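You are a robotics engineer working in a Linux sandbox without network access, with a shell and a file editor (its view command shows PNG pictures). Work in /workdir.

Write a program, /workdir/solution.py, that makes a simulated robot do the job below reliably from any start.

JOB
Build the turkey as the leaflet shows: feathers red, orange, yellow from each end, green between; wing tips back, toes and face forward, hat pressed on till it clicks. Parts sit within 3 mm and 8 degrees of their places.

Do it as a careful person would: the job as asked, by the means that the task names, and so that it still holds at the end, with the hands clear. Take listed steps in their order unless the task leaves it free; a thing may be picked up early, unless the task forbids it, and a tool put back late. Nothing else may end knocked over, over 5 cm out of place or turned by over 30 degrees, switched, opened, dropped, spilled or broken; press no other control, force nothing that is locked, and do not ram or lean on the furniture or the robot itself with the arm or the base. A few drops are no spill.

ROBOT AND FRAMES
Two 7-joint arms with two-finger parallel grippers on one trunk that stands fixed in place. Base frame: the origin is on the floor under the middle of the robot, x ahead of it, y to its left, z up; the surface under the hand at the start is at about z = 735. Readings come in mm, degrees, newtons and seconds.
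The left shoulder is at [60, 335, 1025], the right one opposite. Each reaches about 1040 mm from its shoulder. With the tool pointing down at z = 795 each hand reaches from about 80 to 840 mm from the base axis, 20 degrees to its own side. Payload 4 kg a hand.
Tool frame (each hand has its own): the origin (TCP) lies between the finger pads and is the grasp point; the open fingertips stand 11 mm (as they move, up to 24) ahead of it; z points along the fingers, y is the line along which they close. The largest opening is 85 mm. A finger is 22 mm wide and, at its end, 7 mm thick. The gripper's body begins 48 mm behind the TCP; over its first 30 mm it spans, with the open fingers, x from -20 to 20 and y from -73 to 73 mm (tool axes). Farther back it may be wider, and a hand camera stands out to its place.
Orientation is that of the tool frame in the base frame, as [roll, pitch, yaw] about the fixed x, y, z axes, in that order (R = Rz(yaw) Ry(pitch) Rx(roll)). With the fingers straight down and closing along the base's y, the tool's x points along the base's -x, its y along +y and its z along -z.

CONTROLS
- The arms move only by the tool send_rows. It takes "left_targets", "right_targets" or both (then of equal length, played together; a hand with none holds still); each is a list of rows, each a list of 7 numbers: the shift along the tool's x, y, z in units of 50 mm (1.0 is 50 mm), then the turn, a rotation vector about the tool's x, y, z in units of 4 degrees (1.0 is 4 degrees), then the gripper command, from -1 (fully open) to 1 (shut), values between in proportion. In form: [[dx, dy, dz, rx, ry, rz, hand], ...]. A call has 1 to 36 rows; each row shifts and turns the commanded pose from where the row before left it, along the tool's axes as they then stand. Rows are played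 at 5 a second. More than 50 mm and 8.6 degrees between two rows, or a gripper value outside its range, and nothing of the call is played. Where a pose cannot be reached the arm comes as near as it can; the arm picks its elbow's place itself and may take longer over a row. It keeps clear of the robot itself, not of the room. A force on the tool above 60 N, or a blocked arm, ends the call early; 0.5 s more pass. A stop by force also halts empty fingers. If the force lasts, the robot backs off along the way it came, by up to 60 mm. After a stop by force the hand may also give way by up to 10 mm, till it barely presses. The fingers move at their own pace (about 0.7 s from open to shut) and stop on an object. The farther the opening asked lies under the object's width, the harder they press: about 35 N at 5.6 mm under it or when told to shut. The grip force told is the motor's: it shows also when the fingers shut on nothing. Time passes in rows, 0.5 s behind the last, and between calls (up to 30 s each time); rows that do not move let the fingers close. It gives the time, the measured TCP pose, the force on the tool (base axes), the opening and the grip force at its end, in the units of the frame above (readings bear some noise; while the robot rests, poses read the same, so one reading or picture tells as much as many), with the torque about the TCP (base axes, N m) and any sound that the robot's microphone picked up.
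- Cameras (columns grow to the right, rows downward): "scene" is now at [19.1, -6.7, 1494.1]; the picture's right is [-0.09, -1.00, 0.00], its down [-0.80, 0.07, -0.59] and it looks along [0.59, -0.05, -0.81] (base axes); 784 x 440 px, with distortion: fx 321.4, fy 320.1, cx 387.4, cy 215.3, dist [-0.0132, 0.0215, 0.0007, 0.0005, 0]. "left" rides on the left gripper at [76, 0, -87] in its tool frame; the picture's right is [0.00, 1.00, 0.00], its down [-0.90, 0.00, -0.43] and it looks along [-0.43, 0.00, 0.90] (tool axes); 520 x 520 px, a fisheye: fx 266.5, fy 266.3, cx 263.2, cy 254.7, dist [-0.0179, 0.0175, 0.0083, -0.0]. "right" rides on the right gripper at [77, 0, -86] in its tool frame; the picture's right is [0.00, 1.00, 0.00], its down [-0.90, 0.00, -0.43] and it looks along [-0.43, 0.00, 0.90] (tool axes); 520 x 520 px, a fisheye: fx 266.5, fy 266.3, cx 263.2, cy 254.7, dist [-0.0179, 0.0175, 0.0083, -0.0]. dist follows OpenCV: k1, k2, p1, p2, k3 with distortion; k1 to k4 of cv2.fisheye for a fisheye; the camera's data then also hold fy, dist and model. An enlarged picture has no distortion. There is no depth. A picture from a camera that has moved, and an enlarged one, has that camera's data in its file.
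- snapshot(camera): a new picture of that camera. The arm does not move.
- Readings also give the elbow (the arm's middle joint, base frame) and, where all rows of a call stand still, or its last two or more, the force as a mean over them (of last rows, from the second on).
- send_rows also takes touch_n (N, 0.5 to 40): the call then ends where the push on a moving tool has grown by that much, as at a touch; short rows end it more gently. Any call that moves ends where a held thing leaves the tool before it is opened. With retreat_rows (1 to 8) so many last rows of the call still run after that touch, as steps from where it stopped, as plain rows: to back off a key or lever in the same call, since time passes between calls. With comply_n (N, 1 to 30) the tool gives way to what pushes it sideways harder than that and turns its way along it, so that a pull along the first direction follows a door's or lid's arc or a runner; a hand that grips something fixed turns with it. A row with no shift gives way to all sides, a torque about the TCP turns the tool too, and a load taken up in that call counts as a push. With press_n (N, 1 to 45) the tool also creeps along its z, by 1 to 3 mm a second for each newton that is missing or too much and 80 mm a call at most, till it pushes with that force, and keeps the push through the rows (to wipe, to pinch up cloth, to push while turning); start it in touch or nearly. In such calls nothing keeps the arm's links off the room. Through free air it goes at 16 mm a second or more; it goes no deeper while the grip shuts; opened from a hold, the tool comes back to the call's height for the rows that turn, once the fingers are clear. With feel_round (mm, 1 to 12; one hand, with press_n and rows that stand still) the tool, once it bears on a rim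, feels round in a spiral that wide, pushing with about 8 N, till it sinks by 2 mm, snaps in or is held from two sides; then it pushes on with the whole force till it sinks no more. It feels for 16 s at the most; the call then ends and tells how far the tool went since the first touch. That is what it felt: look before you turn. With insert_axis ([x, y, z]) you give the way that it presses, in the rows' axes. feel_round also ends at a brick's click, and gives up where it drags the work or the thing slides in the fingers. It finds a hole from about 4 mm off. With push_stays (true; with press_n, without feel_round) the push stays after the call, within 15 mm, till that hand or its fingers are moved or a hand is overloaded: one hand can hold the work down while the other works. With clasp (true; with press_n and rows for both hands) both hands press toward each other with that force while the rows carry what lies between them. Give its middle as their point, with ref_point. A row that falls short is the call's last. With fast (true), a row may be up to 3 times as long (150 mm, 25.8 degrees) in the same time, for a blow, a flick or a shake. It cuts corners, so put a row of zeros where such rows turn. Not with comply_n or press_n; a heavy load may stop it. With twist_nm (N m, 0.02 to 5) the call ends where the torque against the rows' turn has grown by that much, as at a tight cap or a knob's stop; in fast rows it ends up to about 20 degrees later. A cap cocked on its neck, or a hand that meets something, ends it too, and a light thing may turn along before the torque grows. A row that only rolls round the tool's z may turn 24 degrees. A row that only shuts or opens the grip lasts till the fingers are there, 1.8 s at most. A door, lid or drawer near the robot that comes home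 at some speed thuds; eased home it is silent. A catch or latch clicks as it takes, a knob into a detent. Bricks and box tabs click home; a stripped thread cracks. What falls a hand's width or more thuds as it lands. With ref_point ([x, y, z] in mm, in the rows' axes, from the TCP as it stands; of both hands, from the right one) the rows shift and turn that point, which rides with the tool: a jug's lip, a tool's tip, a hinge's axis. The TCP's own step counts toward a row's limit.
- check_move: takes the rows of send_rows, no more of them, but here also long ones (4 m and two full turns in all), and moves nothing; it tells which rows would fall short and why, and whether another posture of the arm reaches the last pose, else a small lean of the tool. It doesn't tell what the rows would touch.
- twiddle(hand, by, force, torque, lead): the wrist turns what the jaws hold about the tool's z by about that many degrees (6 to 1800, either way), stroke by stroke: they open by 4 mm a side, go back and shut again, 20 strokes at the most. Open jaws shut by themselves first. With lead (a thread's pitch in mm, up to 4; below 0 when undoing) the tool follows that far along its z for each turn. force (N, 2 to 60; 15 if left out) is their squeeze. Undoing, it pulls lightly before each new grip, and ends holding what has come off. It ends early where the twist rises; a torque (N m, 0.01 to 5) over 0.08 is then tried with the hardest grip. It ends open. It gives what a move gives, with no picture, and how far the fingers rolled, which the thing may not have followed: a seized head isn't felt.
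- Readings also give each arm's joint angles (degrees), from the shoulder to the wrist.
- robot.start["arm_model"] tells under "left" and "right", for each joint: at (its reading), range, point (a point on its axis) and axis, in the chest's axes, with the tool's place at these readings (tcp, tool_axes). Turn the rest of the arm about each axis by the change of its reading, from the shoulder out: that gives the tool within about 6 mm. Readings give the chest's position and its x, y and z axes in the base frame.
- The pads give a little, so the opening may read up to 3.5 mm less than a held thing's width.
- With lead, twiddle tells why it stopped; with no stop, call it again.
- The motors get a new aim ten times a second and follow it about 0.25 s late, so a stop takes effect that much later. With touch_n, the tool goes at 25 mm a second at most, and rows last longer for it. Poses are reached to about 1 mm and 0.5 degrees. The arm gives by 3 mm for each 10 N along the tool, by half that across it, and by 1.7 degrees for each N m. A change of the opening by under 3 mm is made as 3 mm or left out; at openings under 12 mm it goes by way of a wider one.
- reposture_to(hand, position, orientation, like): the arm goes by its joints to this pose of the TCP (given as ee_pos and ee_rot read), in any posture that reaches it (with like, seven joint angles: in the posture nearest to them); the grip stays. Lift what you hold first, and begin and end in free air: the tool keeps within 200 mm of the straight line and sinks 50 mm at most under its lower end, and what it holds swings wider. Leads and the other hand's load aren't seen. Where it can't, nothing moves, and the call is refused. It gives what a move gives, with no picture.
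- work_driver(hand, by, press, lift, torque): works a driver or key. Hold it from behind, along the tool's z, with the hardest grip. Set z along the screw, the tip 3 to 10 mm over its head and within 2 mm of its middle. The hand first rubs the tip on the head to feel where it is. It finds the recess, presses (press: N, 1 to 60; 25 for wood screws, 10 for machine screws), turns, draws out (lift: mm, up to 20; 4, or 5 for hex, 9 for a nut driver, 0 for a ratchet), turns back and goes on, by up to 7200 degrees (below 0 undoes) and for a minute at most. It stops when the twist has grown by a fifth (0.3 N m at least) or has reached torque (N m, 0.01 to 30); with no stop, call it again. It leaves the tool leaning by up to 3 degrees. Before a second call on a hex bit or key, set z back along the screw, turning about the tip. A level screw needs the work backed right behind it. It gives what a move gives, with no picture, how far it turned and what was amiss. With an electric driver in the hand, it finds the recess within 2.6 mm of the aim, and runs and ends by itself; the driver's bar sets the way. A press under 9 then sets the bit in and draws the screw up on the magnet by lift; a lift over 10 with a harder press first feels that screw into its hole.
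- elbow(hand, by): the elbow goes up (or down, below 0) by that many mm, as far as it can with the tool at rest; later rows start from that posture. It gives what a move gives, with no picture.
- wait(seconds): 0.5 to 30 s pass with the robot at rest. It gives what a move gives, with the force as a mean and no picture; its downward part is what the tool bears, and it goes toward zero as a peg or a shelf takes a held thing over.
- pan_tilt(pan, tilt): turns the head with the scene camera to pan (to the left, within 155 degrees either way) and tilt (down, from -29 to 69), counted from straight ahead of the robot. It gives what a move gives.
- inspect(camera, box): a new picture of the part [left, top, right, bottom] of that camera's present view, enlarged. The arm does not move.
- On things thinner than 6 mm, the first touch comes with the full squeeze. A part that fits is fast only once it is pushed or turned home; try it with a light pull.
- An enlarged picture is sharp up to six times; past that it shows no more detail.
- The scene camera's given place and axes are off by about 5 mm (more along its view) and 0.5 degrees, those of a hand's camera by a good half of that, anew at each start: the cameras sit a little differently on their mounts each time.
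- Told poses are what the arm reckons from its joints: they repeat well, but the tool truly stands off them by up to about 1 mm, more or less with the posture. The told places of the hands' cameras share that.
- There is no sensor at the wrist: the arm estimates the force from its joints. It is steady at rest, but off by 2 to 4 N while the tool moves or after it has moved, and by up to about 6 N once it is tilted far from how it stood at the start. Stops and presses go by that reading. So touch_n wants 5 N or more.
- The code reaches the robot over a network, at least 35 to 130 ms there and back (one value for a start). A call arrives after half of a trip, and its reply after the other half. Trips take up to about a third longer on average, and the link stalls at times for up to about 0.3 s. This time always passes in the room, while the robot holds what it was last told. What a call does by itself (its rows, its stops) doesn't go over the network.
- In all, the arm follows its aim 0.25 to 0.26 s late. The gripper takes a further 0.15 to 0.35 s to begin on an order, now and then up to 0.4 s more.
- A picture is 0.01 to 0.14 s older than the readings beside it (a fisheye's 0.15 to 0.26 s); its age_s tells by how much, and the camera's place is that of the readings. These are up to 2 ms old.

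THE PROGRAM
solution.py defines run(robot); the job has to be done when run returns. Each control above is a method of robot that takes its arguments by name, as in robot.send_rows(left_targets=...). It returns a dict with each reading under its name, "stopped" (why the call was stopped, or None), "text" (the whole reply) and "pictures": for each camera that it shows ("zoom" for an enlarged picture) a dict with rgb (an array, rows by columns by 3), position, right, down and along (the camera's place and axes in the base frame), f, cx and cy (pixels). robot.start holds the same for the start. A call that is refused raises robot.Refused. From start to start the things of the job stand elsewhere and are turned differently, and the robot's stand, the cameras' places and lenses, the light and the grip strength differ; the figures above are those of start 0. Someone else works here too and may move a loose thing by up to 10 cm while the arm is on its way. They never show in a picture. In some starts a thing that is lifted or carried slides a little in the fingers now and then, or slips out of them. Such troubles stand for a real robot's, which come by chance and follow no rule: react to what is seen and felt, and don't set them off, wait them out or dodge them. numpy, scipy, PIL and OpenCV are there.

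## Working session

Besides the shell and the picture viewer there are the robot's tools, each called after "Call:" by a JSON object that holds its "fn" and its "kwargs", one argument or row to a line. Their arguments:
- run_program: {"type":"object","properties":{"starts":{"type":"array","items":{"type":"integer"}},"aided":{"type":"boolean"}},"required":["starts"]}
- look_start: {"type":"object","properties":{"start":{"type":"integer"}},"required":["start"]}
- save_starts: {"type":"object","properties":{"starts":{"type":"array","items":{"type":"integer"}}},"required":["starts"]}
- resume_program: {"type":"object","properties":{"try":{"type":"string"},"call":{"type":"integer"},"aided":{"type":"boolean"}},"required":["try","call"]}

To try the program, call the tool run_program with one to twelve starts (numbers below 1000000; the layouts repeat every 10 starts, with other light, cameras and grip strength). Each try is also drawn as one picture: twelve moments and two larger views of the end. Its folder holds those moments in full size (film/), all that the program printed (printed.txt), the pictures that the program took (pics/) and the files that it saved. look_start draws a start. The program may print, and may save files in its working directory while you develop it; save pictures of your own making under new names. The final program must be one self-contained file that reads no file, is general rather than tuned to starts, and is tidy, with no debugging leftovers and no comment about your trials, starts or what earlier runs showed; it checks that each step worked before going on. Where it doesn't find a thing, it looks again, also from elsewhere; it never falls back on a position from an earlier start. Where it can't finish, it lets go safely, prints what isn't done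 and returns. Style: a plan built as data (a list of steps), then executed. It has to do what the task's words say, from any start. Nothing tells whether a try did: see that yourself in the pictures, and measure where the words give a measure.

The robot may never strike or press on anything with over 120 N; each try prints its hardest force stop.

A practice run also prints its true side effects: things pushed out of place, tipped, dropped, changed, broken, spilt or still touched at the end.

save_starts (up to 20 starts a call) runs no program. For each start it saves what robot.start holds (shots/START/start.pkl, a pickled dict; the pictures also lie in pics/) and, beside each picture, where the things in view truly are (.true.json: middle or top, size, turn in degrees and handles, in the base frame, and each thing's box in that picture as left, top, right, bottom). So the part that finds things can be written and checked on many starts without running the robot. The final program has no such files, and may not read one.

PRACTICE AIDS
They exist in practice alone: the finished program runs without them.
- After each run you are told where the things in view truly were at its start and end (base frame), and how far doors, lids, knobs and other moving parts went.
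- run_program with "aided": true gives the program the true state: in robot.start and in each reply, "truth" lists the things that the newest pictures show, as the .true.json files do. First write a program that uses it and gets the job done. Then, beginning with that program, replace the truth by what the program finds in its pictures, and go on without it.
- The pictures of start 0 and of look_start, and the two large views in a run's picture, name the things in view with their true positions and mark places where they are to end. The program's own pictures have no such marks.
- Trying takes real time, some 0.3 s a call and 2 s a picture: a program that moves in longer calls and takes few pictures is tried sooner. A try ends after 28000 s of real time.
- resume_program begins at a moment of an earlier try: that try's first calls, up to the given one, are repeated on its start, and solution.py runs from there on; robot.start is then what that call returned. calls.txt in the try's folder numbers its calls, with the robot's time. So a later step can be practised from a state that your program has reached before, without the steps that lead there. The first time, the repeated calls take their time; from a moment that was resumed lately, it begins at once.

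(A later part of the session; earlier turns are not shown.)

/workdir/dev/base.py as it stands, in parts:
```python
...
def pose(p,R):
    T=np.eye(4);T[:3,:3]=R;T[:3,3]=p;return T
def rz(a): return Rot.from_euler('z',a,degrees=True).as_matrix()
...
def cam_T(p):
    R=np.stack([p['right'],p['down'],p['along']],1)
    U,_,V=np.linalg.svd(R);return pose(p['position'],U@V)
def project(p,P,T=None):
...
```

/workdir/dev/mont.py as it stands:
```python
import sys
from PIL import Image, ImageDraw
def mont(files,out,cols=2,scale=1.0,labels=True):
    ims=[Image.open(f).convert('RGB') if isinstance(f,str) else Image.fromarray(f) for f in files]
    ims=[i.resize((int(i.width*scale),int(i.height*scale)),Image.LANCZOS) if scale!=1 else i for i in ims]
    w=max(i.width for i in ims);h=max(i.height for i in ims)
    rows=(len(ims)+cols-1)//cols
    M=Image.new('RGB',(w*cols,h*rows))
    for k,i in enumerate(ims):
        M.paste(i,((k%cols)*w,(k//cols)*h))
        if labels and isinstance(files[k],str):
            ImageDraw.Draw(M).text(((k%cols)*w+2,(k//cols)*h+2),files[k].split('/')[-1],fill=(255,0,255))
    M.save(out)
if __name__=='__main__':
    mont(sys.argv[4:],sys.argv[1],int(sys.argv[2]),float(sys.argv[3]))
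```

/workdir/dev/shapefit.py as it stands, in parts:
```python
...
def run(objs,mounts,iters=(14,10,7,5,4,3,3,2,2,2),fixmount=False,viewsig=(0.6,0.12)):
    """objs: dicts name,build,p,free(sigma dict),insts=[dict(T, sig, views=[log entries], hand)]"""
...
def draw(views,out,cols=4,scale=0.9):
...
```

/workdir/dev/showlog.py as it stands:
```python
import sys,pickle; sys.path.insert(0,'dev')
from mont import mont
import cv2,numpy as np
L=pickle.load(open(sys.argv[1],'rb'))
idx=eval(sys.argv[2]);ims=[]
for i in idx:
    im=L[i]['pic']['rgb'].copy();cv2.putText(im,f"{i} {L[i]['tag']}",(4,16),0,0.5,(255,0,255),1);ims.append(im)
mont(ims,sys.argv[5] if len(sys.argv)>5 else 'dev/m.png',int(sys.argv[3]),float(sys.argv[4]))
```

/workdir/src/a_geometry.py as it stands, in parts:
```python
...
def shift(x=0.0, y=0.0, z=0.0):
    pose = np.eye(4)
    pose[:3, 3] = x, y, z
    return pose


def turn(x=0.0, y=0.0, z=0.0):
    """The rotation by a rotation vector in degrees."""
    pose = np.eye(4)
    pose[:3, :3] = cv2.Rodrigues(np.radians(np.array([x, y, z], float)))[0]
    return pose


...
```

```bash
cd /workdir; sed -n 3,45p runs/007_start0/printed.txt | cut -c1-110; grep ^go runs/007_start0/printed.txt | awk -F'err' '{print NR, $2}' | cut -c1-50 | awk 'NR>2' | grep -E '[0-9]{2}\.|e\+| [3-9]\.' ; python3 dev/showlog.py runs/007_start0/log.pkl "[0,2,4,50,51,52,53,54]" 4 0.9
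```

```text
arrive 3.4 [500.0, -200.1, 899.7] [-179.9, -0.2, -179.9] [-1.9, -0.4, 0.2]
wait 4.5 [500.1, -200.2, 900.1] [179.9, 0.0, 180.0] [-1.8, -0.3, 0.4]
wait 5.5 [500.1, -200.2, 900.0] [179.9, 0.0, 180.0] [-1.8, -0.4, 0.3]
wait 6.6 [500.1, -200.1, 900.1] [179.9, 0.0, 180.0] [-1.8, -0.4, 0.4]
zero 7.3 [500.1, -200.2, 900.0] [179.9, 0.0, 180.0] [-1.9, -0.3, 0.3]
zero 8.1 [500.1, -200.1, 900.0] [179.9, 0.0, 180.0] [-1.9, -0.3, 0.4]
zero 8.8 [500.1, -200.1, 900.1] [179.9, 0.0, 180.0] [-1.8, -0.3, 0.4]
dy 0.3 9.6 [500.1, -200.1, 900.0] [179.9, 0.0, 180.0] [-1.8, -0.3, 0.4]
dy 0.3 10.3 [500.1, -200.1, 900.1] [179.9, 0.0, 180.0] [-1.8, -0.2, 0.3]
dy 0.3 11.1 [500.0, -198.7, 900.1] [179.9, 0.0, 180.0] [-2.0, -0.4, 0.3]
dy -0.3 11.8 [500.0, -198.8, 900.0] [179.9, 0.0, 180.0] [-1.9, -0.3, 0.2]
dy -0.3 12.6 [500.1, -200.0, 900.0] [179.9, 0.0, 180.0] [-1.9, 0.5, 0.8]
dy -0.3 13.3 [500.1, -199.9, 900.1] [179.9, 0.0, 180.0] [-1.9, 0.5, 0.6]
dy 1 14.1 [499.9, -198.5, 900.0] [179.9, 0.0, 180.0] [-1.9, -0.4, 0.1]
dy 1 14.8 [500.2, -197.7, 900.1] [179.9, 0.0, 180.0] [-1.7, -1.0, -0.2]
dy -1 15.6 [500.2, -198.9, 899.7] [179.9, 0.0, 180.0] [-2.1, -0.4, -0.3]
dy -1 16.3 [500.1, -200.0, 900.0] [179.9, 0.0, 180.0] [-2.0, 0.4, -0.1]
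dy 3 17.1 [500.3, -196.8, 900.2] [-180.0, 0.0, 180.0] [-1.4, -1.4, -0.2]
dy -3 17.8 [500.0, -200.3, 899.9] [179.9, 0.0, 180.0] [-1.1, -0.2, 0.2]
dz 0.3 18.6 [499.9, -200.1, 900.0] [179.9, 0.0, 180.0] [-1.1, -0.2, 0.1]
dz 0.3 19.3 [499.9, -200.1, 899.9] [179.9, 0.0, 180.0] [-1.1, -0.2, 0.2]
dz 0.3 20.1 [500.0, -200.1, 898.9] [179.9, 0.0, 180.0] [-1.4, -0.2, 0.4]
dz -0.3 20.8 [500.0, -200.2, 899.0] [179.9, 0.0, 180.0] [-1.4, -0.2, 0.5]
dz -0.3 21.5 [500.1, -200.4, 900.1] [179.9, 0.0, 180.0] [-0.9, -0.4, 0.0]
dz -0.3 22.3 [500.1, -200.3, 900.0] [179.9, 0.0, 180.0] [-0.9, -0.4, 0.0]
dz 1 23.0 [499.8, -200.2, 898.9] [179.9, 0.0, 180.0] [-0.5, -1.0, 0.6]
dz 1 23.8 [500.1, -200.2, 897.8] [179.9, 0.0, 180.0] [-0.6, -0.8, 1.0]
dz -1 24.5 [499.7, -200.4, 898.8] [179.9, 0.0, 180.0] [-0.6, -0.6, 0.8]
dz -1 25.3 [500.1, -200.4, 900.0] [179.9, 0.0, 180.0] [-0.8, -1.0, 0.6]
up 26.0 [500.6, -199.9, 940.3] [179.9, 0.1, 180.0] [-1.0, -1.1, 0.3]
down 26.8 [500.1, -200.0, 900.3] [-180.0, 0.0, 180.0] [0.1, -0.6, 1.6]
wait 27.9 [500.0, -200.1, 900.3] [179.9, 0.0, 180.0] [0.0, -0.6, 1.2]
up 28.8 [500.1, -199.3, 940.8] [179.9, 0.1, -179.9] [-1.9, 0.0, -1.0]
down 29.6 [499.4, -199.6, 899.9] [-180.0, 0.0, 180.0] [-0.4, -1.1, 0.6]
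wait 30.7 [499.9, -199.9, 900.1] [179.9, 0.0, 180.0] [-0.1, -1.0, 0.8]
up 31.6 [499.7, -199.2, 940.6] [179.9, 0.1, -179.9] [0.2, 0.1, -0.3]
down 32.4 [500.0, -199.3, 900.0] [-180.0, 0.0, -179.9] [0.6, -1.3, 1.3]
wait 33.5 [500.0, -199.8, 900.2] [179.9, 0.0, 180.0] [0.6, -1.3, 0.7]
up 34.2 [500.2, -199.9, 940.4] [179.9, 0.1, 180.0] [-0.9, 0.4, 0.0]
slow down 36.5 [500.2, -200.2, 900.0] [-180.0, 0.0, 180.0] [-0.6, -0.8, 2.5]
wait 37.6 [500.2, -200.1, 900.4] [179.9, 0.0, 180.0] [-0.5, -0.8, 2.5]
up 38.4 [500.5, -199.7, 940.3] [179.9, 0.1, 180.0] [-0.7, -0.2, -1.3]
slow down 40.5 [500.2, -199.9, 899.7] [179.9, 0.0, -179.9] [-1.2, -0.5, 1.7]
3  [-0.4  0.3 -0.1] [ 0.2 -0.  -0. ] [-0.2, 61.2, 
4  [ 0.8  0.6 -0.3] [-0.   -0.   -0.17] [6.1, 39.4
5  [ 0.2 -0.   0. ] [-0.07 -0.3   0.09] [17.9, 50.
6  [-0.1  1.  -0.2] [ 0.08  0.2  -0.1 ] [16.2, 57.
7  [ 0.   1.5 -0.1] [0.08 0.1  0.18] [-16.4, 45.5,
8  [ 0.6 -0.2  0.1] [-0.03  0.1  -0.33] [16.1, 36.
9  [-0.1 -0.8  0.5] [ 0.13  0.1  -0.19] [30.8, 48.
10  [-0.   0.2 -0.7] [-0.07  0.1   0.2 ] [21.3, 43
11  [ 0.3 -0.2  1. ] [ 0.23 -0.2  -0.19] [13.4, 44
12  [-0.6  0.1  0.2] [-0.13 -0.    0.19] [11.5, 33
13  [-0.4  1.1  0.6] [ 0.02 -0.1  -0.18] [-22.4, 3
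14  [0.7 0.1 0.1] [ 0.08 -0.2   0.18] [-3.0, 42.8,
15  [ 0.5 -0.1 -0.2] [-0.1  0.2  0. ] [-4.9, 27.7,
16  [-48.3  14.8 -46.5] [12.42  5.5  21.57] [-26.6
17  [-65.6  35.5 -34.6] [36.53  4.47 59.81] [-33.4
18  [-34.9   0.6 -48.5] [ 0.1   0.1  -0.57] [-22.2
19  [1.1 0.2 0.1] [0.23 0.1  0.2 ] [-16.5, 60.5, -
20  [0.  0.1 0.3] [-0.   0.1  0.2] [-20.7, 47.8, -
21  [-0.4  0.4 -0.5] [ 0.07 -0.1  -0.1 ] [-10.5, 6
22  [0.1 0.4 0.4] [-0.05  0.2   0.3 ] [-19.8, 63.9
23  [ 0.2 -0.1  0.8] [ 0.07 -0.1  -0.2 ] [-29.3, 7
24  [-0.7  0.6 -0.1] [-0.01 -0.   -0.16] [-52.3, 8
25  [0.  0.3 0.1] [-0.2 -0.2 -0.1] [-16.6, 78.6, -
26  [ 0.5  0.8 -0.1] [ 0.13 -0.3  -0.19] [-12.3, 7
27  [ 0.5  0.3 -0.4] [-0.15  0.2   0.26] [-40.3, 8
28  [-0.8 -0.3  0.4] [ 0.   0.1 -0.1] [-44.5, 75.3
29  [ 0.4  0.  -0. ] [ 0.1 -0.   0. ] [-67.1, 78.8
30  [0.7 0.2 0. ] [0.12 0.1  0.1 ] [-40.9, 69.8, -
31  [-0.1  0.7  0.5] [ 0.3 -0.2  0.1] [-37.2, 78.3
32  [-0.2 -0.2 -0.2] [-0.2 -0.1 -0. ] [-68.5, 83.7
33  [0.2 0.2 0.3] [ 0.23 -0.   -0.19] [-37.5, 73.5
34  [ 0.4 -0.6 -0.4] [-0.2 -0.4  0.1] [-45.0, 51.3
35  [ 1.1 -0.4  0.2] [-0.13  0.   -0.1 ] [29.4, 54
36  [-0.8 -0.5 -0.9] [ 0.28 -0.3   0.18] [11.3, 46
37  [-0.7 -0.6 -0.2] [0.07 0.2  0.25] [15.9, 21.2,
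38  [ 0.2 -0.1  1. ] [-0.1  0.1  0.2] [7.4, 46.7, 
39  [-0.3 -0.2  0.1] [-0.2 -0.1 -0.3] [14.7, 43.5,
40  [ 0.1 -0.4  0.1] [ 0.05 -0.   -0.13] [22.7, 36
41  [ 0.5 -0.6 -0.3] [0.14 0.   0.09] [-15.4, 55.3
42  [ 0.6 -0.7  0.2] [-0.05 -0.1  -0.26] [9.7, 51.
43  [-0.4 -0.  -0.2] [ 0.1 -0.2  0.2] [-1.3, 69.8,
44  [-0.6 -0.8 -0.6] [-0.15  0.4  -0.09] [5.6, 52.
45  [ 0.3  0.5 -0.6] [-0.  -0.1 -0. ] [8.3, 64.5, 
46  [ 0.3  0.6 -0.1] [ 0.1 -0.1  0. ] [-12.4, 50.7
47  [-0.2 -0.6  1.5] [-0.4  0.  -0.1] [5.6, 59.9, 
48  [-0.2 -1.2  0.2] [ 0.2  0.1 -0. ] [-47.0, 106.
49  [-0.5  0.3 -0.8] [ 0.2 -0.1  0. ] [5.0, 59.7, 
50  [-0.6  0.4  0.3] [-0.2 -0.2 -0.1] [8.1, 54.8, 
51  [0.4 0.3 0.2] [-0.1 -0.2  0.1] [8.2, 54.8, -53
52  [0.4 0.4 0.3] [ 0.4 -0.1 -0.4] [8.0, 54.4, -53
53  [ 0.  -0.1  0.1] [-0.1  0.1  0.3] [5.2, 60.0, 
```

View /workdir/dev/m.png

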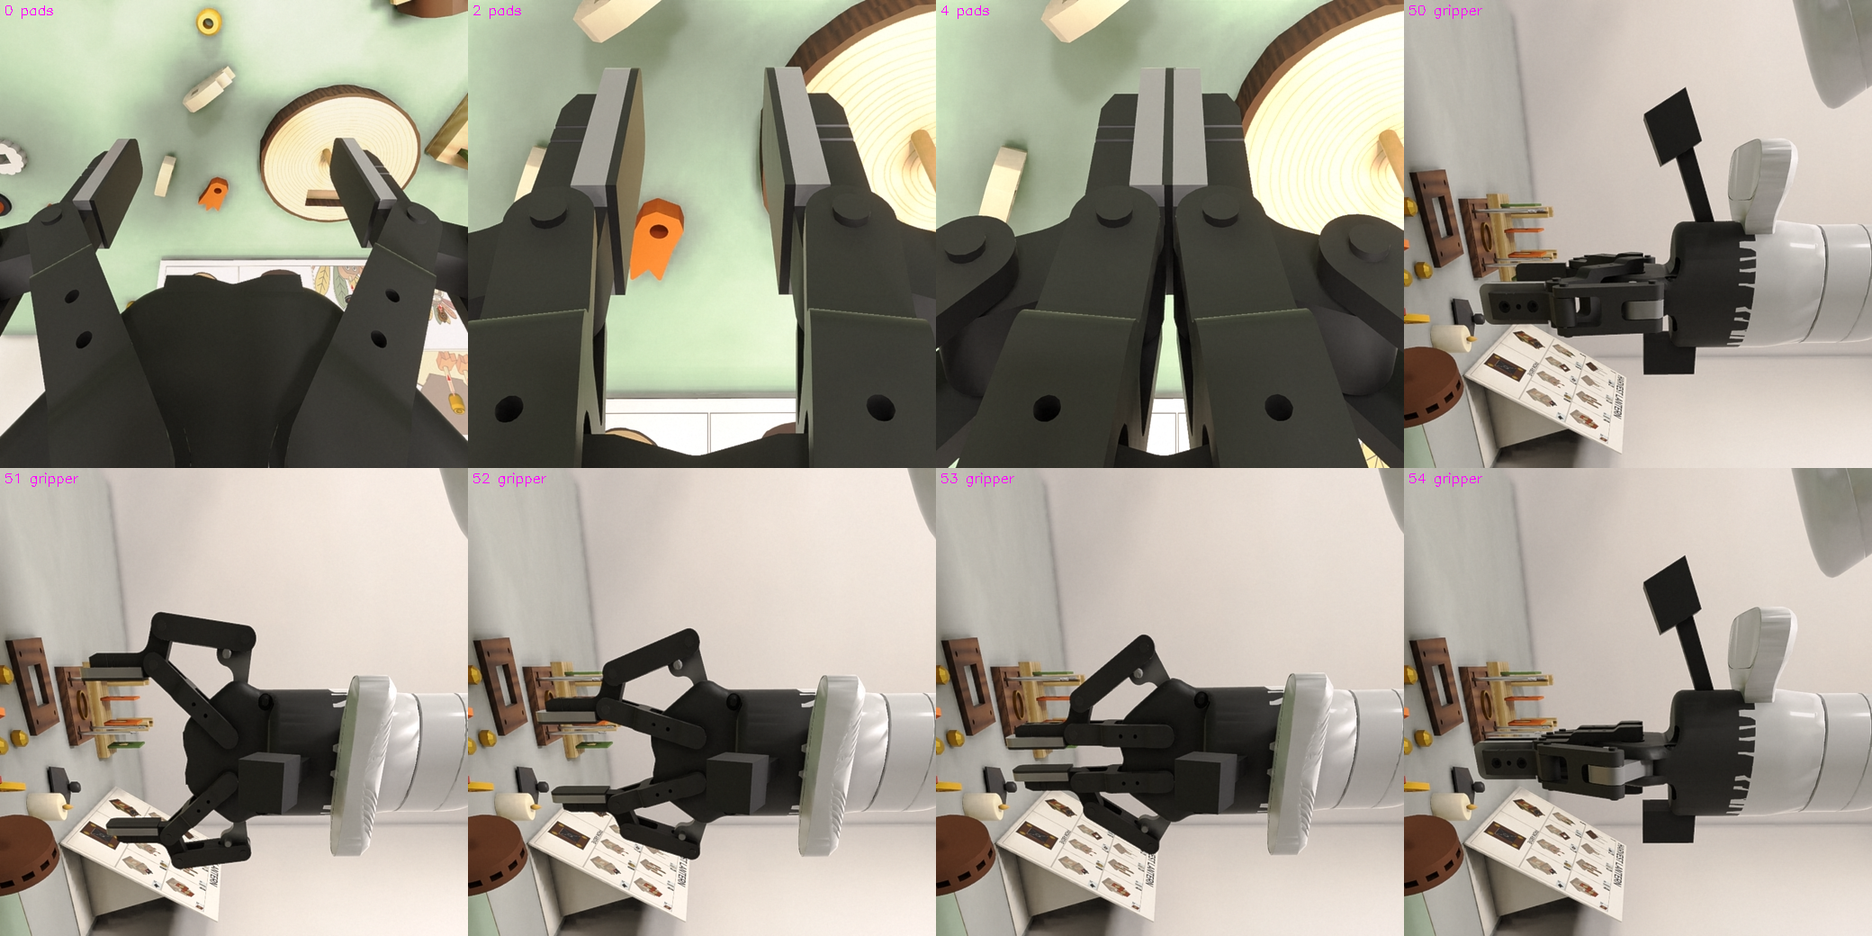

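```bash
cd /workdir
cat > dev/rect.py <<'EOF'
import sys; sys.path.insert(0,'dev')
from base import *
from mont import mont
def camT(l,m): return cam_T(l['pic'])@pose(m[:3],Rot.from_rotvec(np.radians(m[3:6])).as_matrix())
def rectify(l,m,O,U,V,ext,ppm=10,g=5,gam=0.6):
    us=np.arange(ext[0],ext[1],1/ppm);vs=np.arange(ext[3],ext[2],-1/ppm)
    uu,vv=np.meshgrid(us,vs);P=np.array(O)+uu[...,None]*np.array(U)+vv[...,None]*np.array(V)
    uv=project(l['pic'],P.reshape(-1,3),camT(l,m)).reshape(*uu.shape,2).astype(np.float32)
    im=cv2.remap(l['pic']['rgb'],uv[...,0],uv[...,1],cv2.INTER_CUBIC)
    im=(255*(im/255.)**gam).astype(np.uint8)
    ov=im.copy()
    for u in range(int(np.ceil(ext[0]/g))*g,int(ext[1]),g):
        x=int((u-ext[0])*ppm);cv2.line(ov,(x,0),(x,im.shape[0]),(0,0,255),1)
    for v in range(int(np.ceil(ext[2]/g))*g,int(ext[3]),g):
        y=int((ext[3]-v)*ppm);cv2.line(ov,(0,y),(im.shape[1],y),(0,0,255),1)
    im=cv2.addWeighted(im,0.7,ov,0.3,0);g*=2
    for u in range(int(np.ceil(ext[0]/g))*g,int(ext[1]),g): cv2.putText(im,str(u),(int((u-ext[0])*ppm),12),0,0.4,(255,0,255),1)
    for v in range(int(np.ceil(ext[2]/g))*g,int(ext[3]),g): cv2.putText(im,str(v),(0,int((ext[3]-v)*ppm)),0,0.4,(255,0,255),1)
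    return im
EOF
python3 - <<'EOF'
exec(open('dev/rect.py').read())
L=pickle.load(open('runs/007_start0/log.pkl','rb'))
print([(i,l['tag']) for i,l in enumerate(L)])
m=np.array([0.3,3.1,-2.9,0.3,-0.17,0.37]);ims=[]
for i,a in [(54,0),(51,1),(52,1),(53,1)]:
    T=L[i]['T']['left'];ims.append(rectify(L[i],m,T[:3,3],T[:3,a],-T[:3,2],[-110,120,-40,200],3,10,0.45))
M=pickle.load(open('runs/006_start0/log.pkl','rb'))
T=M[28]['T']['left']
ims.append(rectify(L[48],np.zeros(6),np.array([709,172,735])-12*rz(-75)[:,1],rz(-75)[:,0],[0,0,1],[-65,65,-10,120],5.3))
ims.append(rectify(L[44],np.zeros(6),np.array([552,75,740])-3*rz(-109)[:,1],rz(-109)[:,0],[0,0,1],[-50,50,-5,105],6.5))
mont(ims,'dev/m.png',3)
EOF
```

```text
[(0, 'pads'), (1, 'pads'), (2, 'pads'), (3, 'pads'), (4, 'pads'), (5, 'log'), (6, 'log'), (7, 'log'), (8, 'log'), (9, 'log'), (10, 'body'), (11, 'body'), (12, 'body'), (13, 'body'), (14, 'body'), (15, 'head'), (16, 'head'), (17, 'head'), (18, 'head'), (19, 'head'), (20, 'bead'), (21, 'bead'), (22, 'bead'), (23, 'wing'), (24, 'wing'), (25, 'wing'), (26, 'wing'), (27, 'foot'), (28, 'foot'), (29, 'foot'), (30, 'collar'), (31, 'collar'), (32, 'collar'), (33, 'hat'), (34, 'hat'), (35, 'hat'), (36, 'pads'), (37, 'pads'), (38, 'pads'), (39, 'log'), (40, 'log'), (41, 'rack'), (42, 'rack'), (43, 'rack'), (44, 'feather'), (45, 'feather'), (46, 'feather'), (47, 'block'), (48, 'block'), (49, 'block'), (50, 'gripper'), (51, 'gripper'), (52, 'gripper'), (53, 'gripper'), (54, 'gripper'), (55, 'gripper')]
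```

View /workdir/dev/m.png

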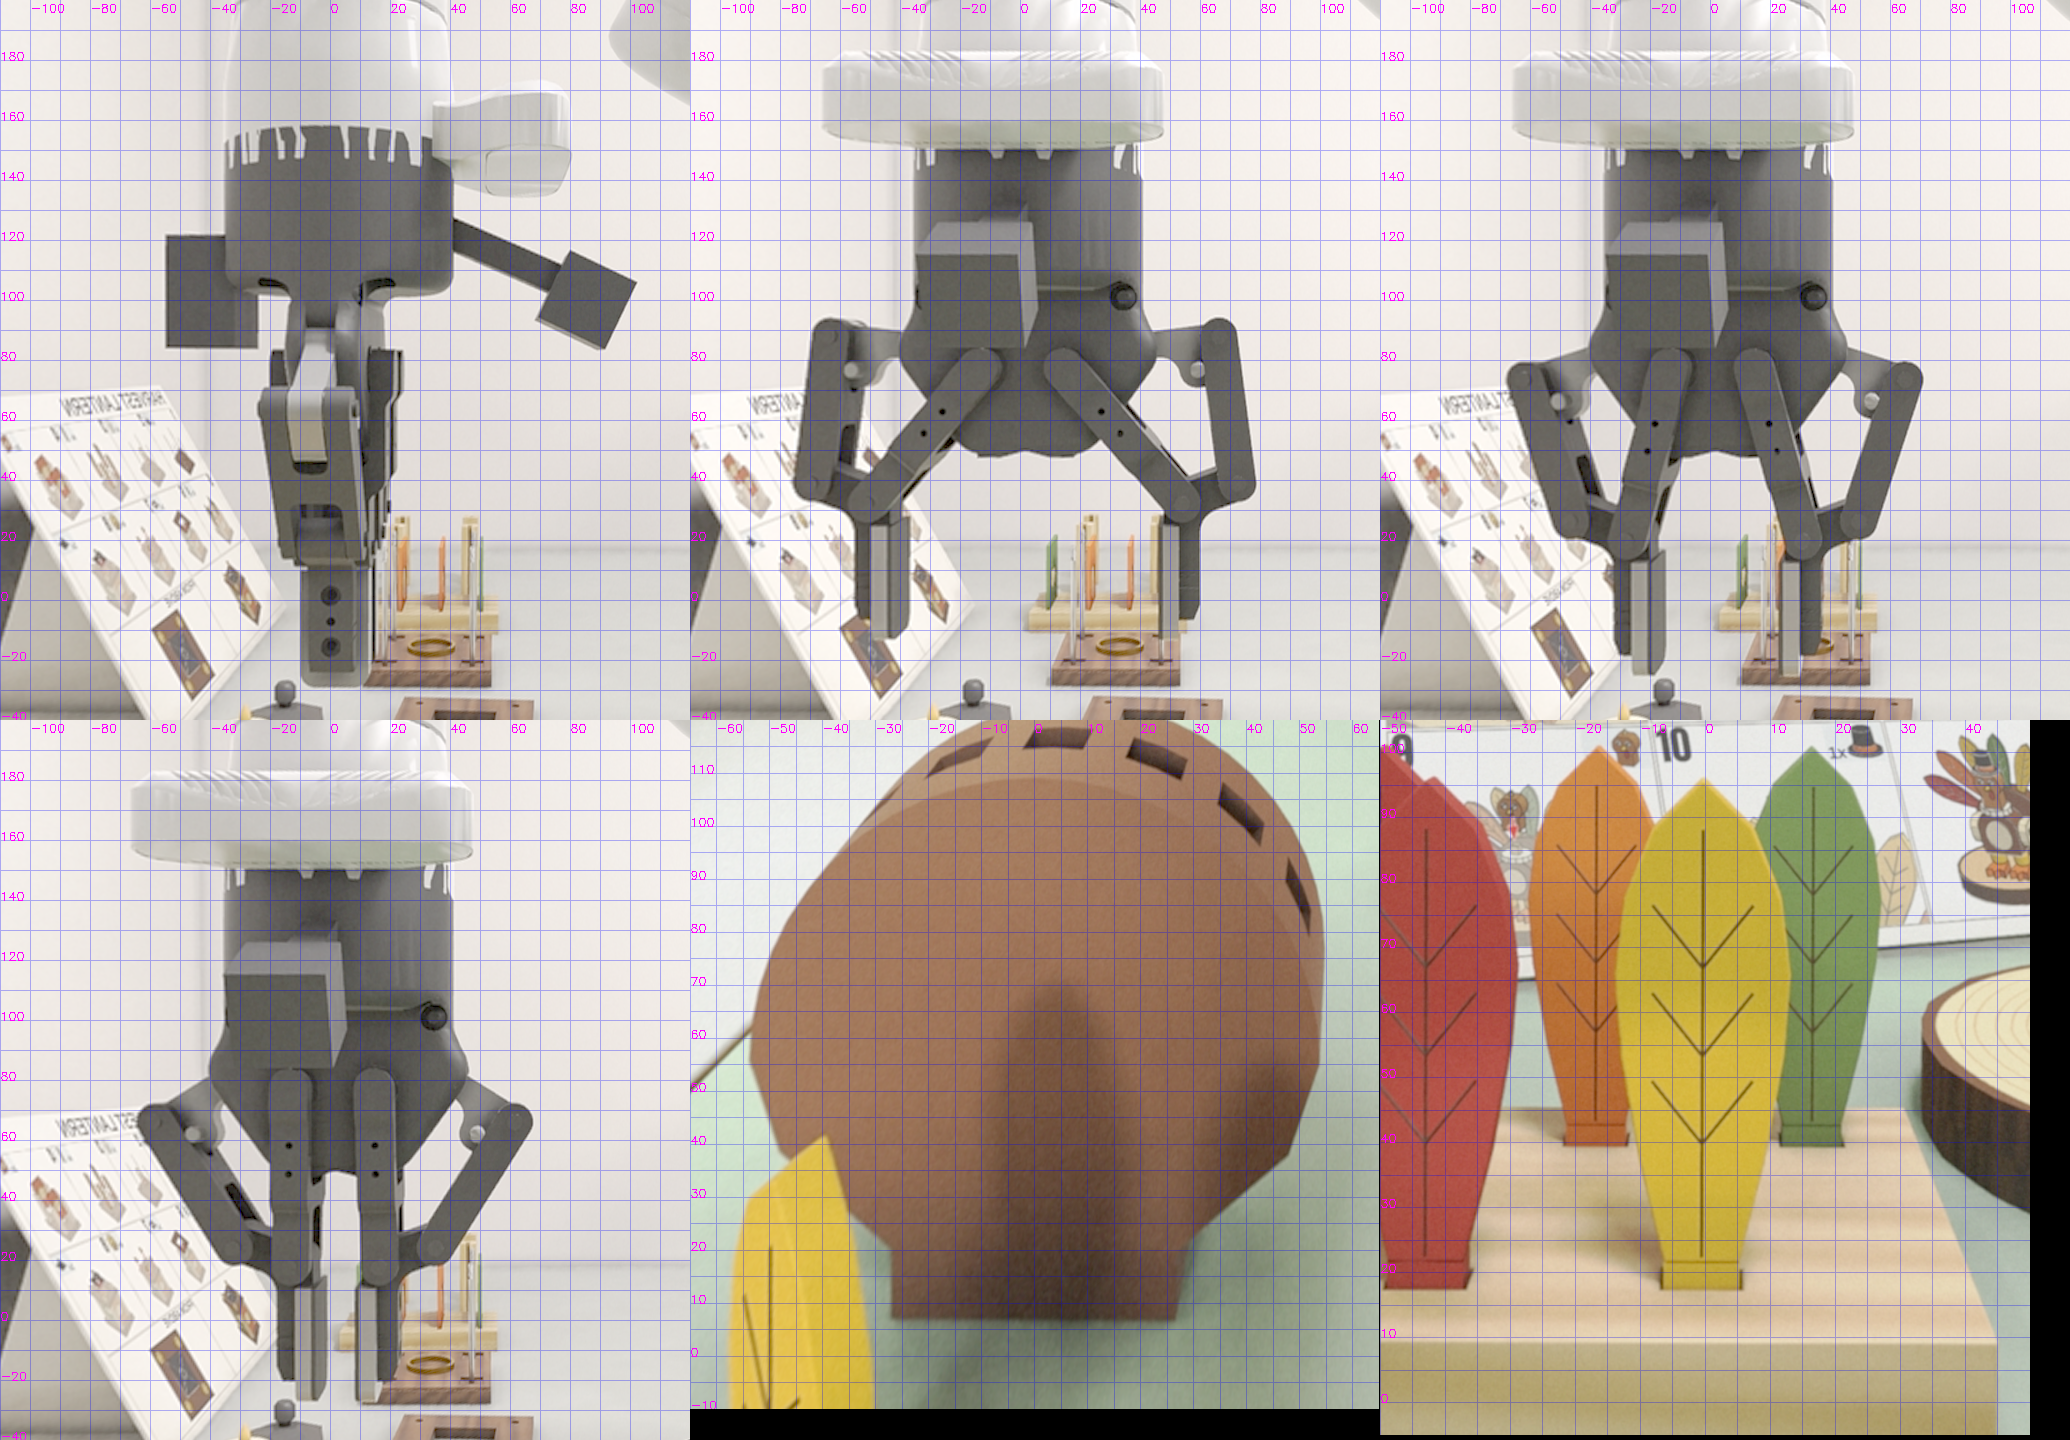

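```bash
cd /workdir
cat > dev/sf2.py <<'EOF'
exec(open('dev/shapefit.py').read())
L=pickle.load(open('runs/007_start0/log.pkl','rb'))
M=pickle.load(open('runs/006_start0/log.pkl','rb'))
K=pickle.load(open('runs/005_start0/log.pkl','rb'))
def at(x,y,a,z=0): return shift(x,y,735+z)@turn(0,0,a)
S=[3,3,0.05,0.02,0.02,3]
def inst(T,v,S=S): return dict(T=T,sig=S,views=[L[i] if isinstance(i,int) else i for i in v])
mounts={'right':np.array([0.3,3.1,-2.9,0.3,-0.17,0.37]),'left':np.zeros(6)}
log=dict(name='log',build=m_log,p=dict(R=82,h=20,sw=58,sd=25.3,sy=47,pr=4,ph=66,pc=2,pc2=1,px=17.2,py=-18),fixed=['ph'],insts=[inst(at(613,-93.5,-92.3),[5,6,7,8,9,39,40])])
run([log],mounts,iters=(25,20,14,10,7,5,4,3,3,2,2))
foot=dict(name='foot',build=m_foot,p=dict(y0=-37,x1=0.9,y1=-36.3,x2=5.2,y2=-26.2,x3=13.2,y3=-31,x4=14,y4=-29.8,x5=11.2,y5=-8.5,y6=5.3,x7=6,y7=11.3,r=4.65),fixed=['y0','y1','x3','y4'],insts=[inst(at(670,-230,65)@shift(0,12.7,0),[27,28,29,K[15]])])
bead=dict(name='bead',build=m_bead,p=dict(r0=8.5,r1=9.7,r2=10.5,r3=10.8,r=4.6),insts=[inst(at(466,-225,0),[20,21,22,K[13],K[14]],[3,3,.05,.02,.02,.02])])
wp=[(-8.8,0),(24.5,0),(39,8.3),(39.3,9.8),(31,13),(35.8,19),(35.6,20.3),(25,22.2),(26.5,27.5),(26,28.7),(4,33.2),(-9.2,31.8),(-15.5,24),(-15.5,10.5)]
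p={};
for i,(x,z) in enumerate(wp): p[f'x{i}']=x;p[f'z{i}']=z
p.update(hw=9.3,hz=18.5)
wing=dict(name='wing',build=m_wing,p=p,fixed=['z0','z1'],insts=[inst(at(526,-227,126)@shift(-12,0,0),[23,24,25,26,K[10],K[11]])])
body=dict(name='body',build=m_body,p=dict(x0=26.5,w=30,z1=8,z2=44,x3=26,z3=52,x4=18,h=58,nw=12,nc=1.2,sw=8,sc=1.2,sz=40,bx=19,by=19,bz=27,hr=4.65,hx=17),fixed=['hr','hx'],insts=[inst(at(433,-39,108),[10,11,12,13,14])])
head=dict(name='head',build=m_head,p=dict(nw=14,z1=19.5,x2=17.5,z2=23.5,x3=19.5,z3=29,x4=20.2,z4=34.5,x5=19,z5=41,x6=15.8,z6=47.3,x7=11,h=51.5,t=26,pr=3.2,ph=62,pc=1.5,pc2=1.2,er=5,ex=8,ez=39.5,eh=0.8,bw=5,bh=5,bz=30,bz2=28,bl=11,hw=13.3),fixed=['hw'],insts=[inst(at(402,-324.5,-46),[15,16,17,K[18],K[19]])])
collar=dict(name='collar',build=m_collar,p=dict(c=16.3,r=6,ph=0,h=8,hw=13.3),insts=[inst(at(613,-462,-82),[30,31,32,K[22]])])
hat=dict(name='hat',build=m_hat,p=dict(br=19,bh=3,r0=12.3,z0=9,r1=12,r2=11.5,h=27,hr=3.4),fixed=['hr'],insts=[inst(at(686,-506,0),[33,34,35,K[24],K[25]],[3,3,.05,.02,.02,.02])])
block=dict(name='block',build=m_block,p=dict(tw=28,z1=14,x2=30,z2=15,x3=50,z3=32,R=56,cz=52,sw=13,sd=7.3,da=22),insts=[inst(at(709,172,-75),[47,48,49,M[5],M[6]])])
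feather=dict(name='feather',build=m_feather,p=dict(sw=6,z1=22,x2=10.5,z2=40,x3=13,z3=55,x4=13.8,z4=66,x5=12.2,z5=78,x6=7.5,z6=88),insts=[inst(at(552,75,-109,5),[44,45,46],[1,1,.3,2,2,3])])
objs=[foot,bead,wing,body,head,collar,hat,block,feather]
for o in objs:
    o['fixed0']=o.get('fixed',[]);o['fixed']=list(o['p'])[1:]
run(objs,mounts,iters=(25,18,12,8,6),fixmount=True)
for o in objs: o['fixed']=o['fixed0']
run(objs+[log],mounts,iters=(14,10,8,6,5,4,3,3,2,2))
pickle.dump(({o['name']:o['p'] for o in objs+[log]},mounts),open('dev/sf2.pkl','wb'))
draw([L[i] for i in [10,12,15,17,20,23,26,29,31,34,44,48]],'dev/m.png',4)
EOF
python3 dev/sf2.py | tail -22
```

```text
{'right': array([ 0.,  0., -0., -0.,  0., -0.]), 'left': array([-0.,  0., -0., -0.,  0.,  0.])}
foot y0=-35.41 x1=0.32 y1=-36.30 x2=5.03 y2=-25.16 x3=13.20 y3=-30.51 x4=13.88 y4=-29.80 x5=11.05 y5=-8.02(0.2) y6=5.01 x7=6.01 y7=11.03 r=4.58
    at [ 658.6 -224.1  735. ] 64.7 x [ 0.5  0.1 -0.  -0.  -0.  -0.3] view corr [(0.1, 0.05), (0.1, 0.06), (0.4, 0.07), (0.6, 0.02)]
bead r0=8.55 r1=10.00 r2=11.14 r3=11.01 r=4.60
    at [ 466.  -224.3  735. ] -0.0 x [-0.   0.7  0.   0.  -0.  -0. ] view corr [(0.4, 0.01), (0.1, 0.02), (0.2, 0.03), (0.7, 0.03), (0.6, 0.02)]
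wing x0=-8.03 z0=0.00 x1=24.08(0.2) z1=0.00 x2=38.03 z2=8.68(0.2) x3=38.63 z3=10.08 x4=30.53(0.2) z4=13.02(0.2) x5=34.85(0.2) z5=19.03(0.4) x6=35.01 z6=20.14 x7=24.07 z7=22.08 x8=25.56(0.2) z8=26.80(0.8) x9=25.70 z9=28.10 x10=4.01(0.2) z10=33.08 x11=-9.01 z11=31.06 x12=-15.03 z12=23.03 x13=-15.06 z13=10.08(0.2) hw=8.88 hz=18.00
    at [ 533.1 -236.4  735. ] 125.9 x [ 0.3 -0.2  0.  -0.  -0.  -0.1] view corr [(0.5, 0.08), (0.7, 0.03), (0.5, 0.09), (0.7, 0.09), (0.5, 0.06), (0.6, 0.1)]
body x0=25.77 w=28.91 z1=7.49(0.4) z2=41.59(0.2) x3=24.91(0.2) z3=50.00(0.3) x4=16.87(0.2) h=55.87 nw=12.07 nc=1.20 sw=7.94 sc=1.64 sz=37.87 bx=18.19 by=20.35 bz=26.58 hr=4.65 hx=17.00
    at [432.6 -38.5 735. ] 108.3 x [ 0.6  0.3 -0.  -0.  -0.   0.3] view corr [(0.4, 0.02), (0.4, 0.05), (0.2, 0.18), (0.2, 0.19), (0.2, 0.06)]
head nw=13.04 z1=21.11(0.2) x2=15.90(0.3) z2=24.62(0.5) x3=18.55 z3=29.66(0.5) x4=19.08 z4=35.89(0.4) x5=18.25 z5=40.85(0.3) x6=15.23(0.2) z6=46.90(0.3) x7=10.34 h=51.12 t=26.06 pr=3.01 ph=61.75(0.2) pc=2.70(0.3) pc2=1.40(0.2) er=4.77 ex=7.51 ez=40.25 eh=0.44 bw=5.07 bh=5.04 bz=31.06 bz2=31.04 bl=10.73 hw=13.30
    at [ 402.4 -324.4  735. ] -46.7 x [ 0.2  0.4 -0.   0.   0.  -0.7] view corr [(0.5, 0.12), (0.6, 0.1), (0.2, 0.05), (0.8, 0.12), (0.8, 0.12)]
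collar c=16.03 r=6.19 ph=-0.00(0.2) h=8.00 hw=12.99
    at [ 613.3 -461.8  735. ] -82.1 x [-0.2  0.3 -0.   0.   0.  -0.1] view corr [(0.3, 0.04), (0.3, 0.06), (0.8, 0.03), (0.6, 0.03)]
hat br=20.08 bh=3.50 r0=13.01 z0=9.99 r1=12.99 r2=11.54 h=28.06 hr=3.40
    at [ 685.9 -505.3  735. ] 0.0 x [-0.1  0.7  0.   0.  -0.   0. ] view corr [(0.5, 0.06), (0.7, 0.07), (0.2, 0.08), (0.3, 0.02), (1.1, 0.09)]
block tw=27.76 z1=13.67(0.6) x2=29.64(1.1) z2=15.41(1.0) x3=49.48(0.3) z3=32.74(0.4) R=55.43 cz=50.43(0.2) sw=12.39 sd=6.45 da=21.82
    at [709.9 173.2 735. ] -75.1 x [-0.9  1.2 -0.   0.   0.  -0.1] view corr [(0.7, 0.01), (1.0, 0.06), (0.5, 0.09), (0.4, 0.04), (1.2, 0.05)]
feather sw=5.86 z1=21.38(0.6) x2=10.22(0.3) z2=39.47(1.2) x3=12.74(0.2) z3=54.57(1.1) x4=13.60 z4=66.11(0.7) x5=12.20 z5=77.60(0.5) x6=7.88(0.2) z6=88.09(0.3)
    at [551.9  75.3 739.8] -110.1 x [-0.3 -0.2 -0.2  0.2 -0.  -1.1] view corr [(0.6, 0.04), (0.4, 0.03), (0.3, 0.03)]
log R=81.75(0.2) h=22.86(0.3) sw=56.37(0.3) sd=23.84(0.2) sy=44.84(0.2) pr=3.97 ph=66.00 pc=2.07(0.9) pc2=0.60(0.2) px=17.08 py=-18.18
    at [613.3 -92.6 735. ] -92.3 x [-0.9  0.3  0.   0.   0.  -0. ] view corr [(0.7, 0.09), (0.3, 0.04), (0.7, 0.03), (0.9, 0.04), (0.7, 0.06), (0.9, 0.0), (1.0, 0.06)]
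{'right': array([ 1.26,  4.29, -0.12,  0.18, -0.16,  0.26]), 'left': array([ 0.76,  0.39, -2.34,  0.35, -0.2 , -0.15])}
```

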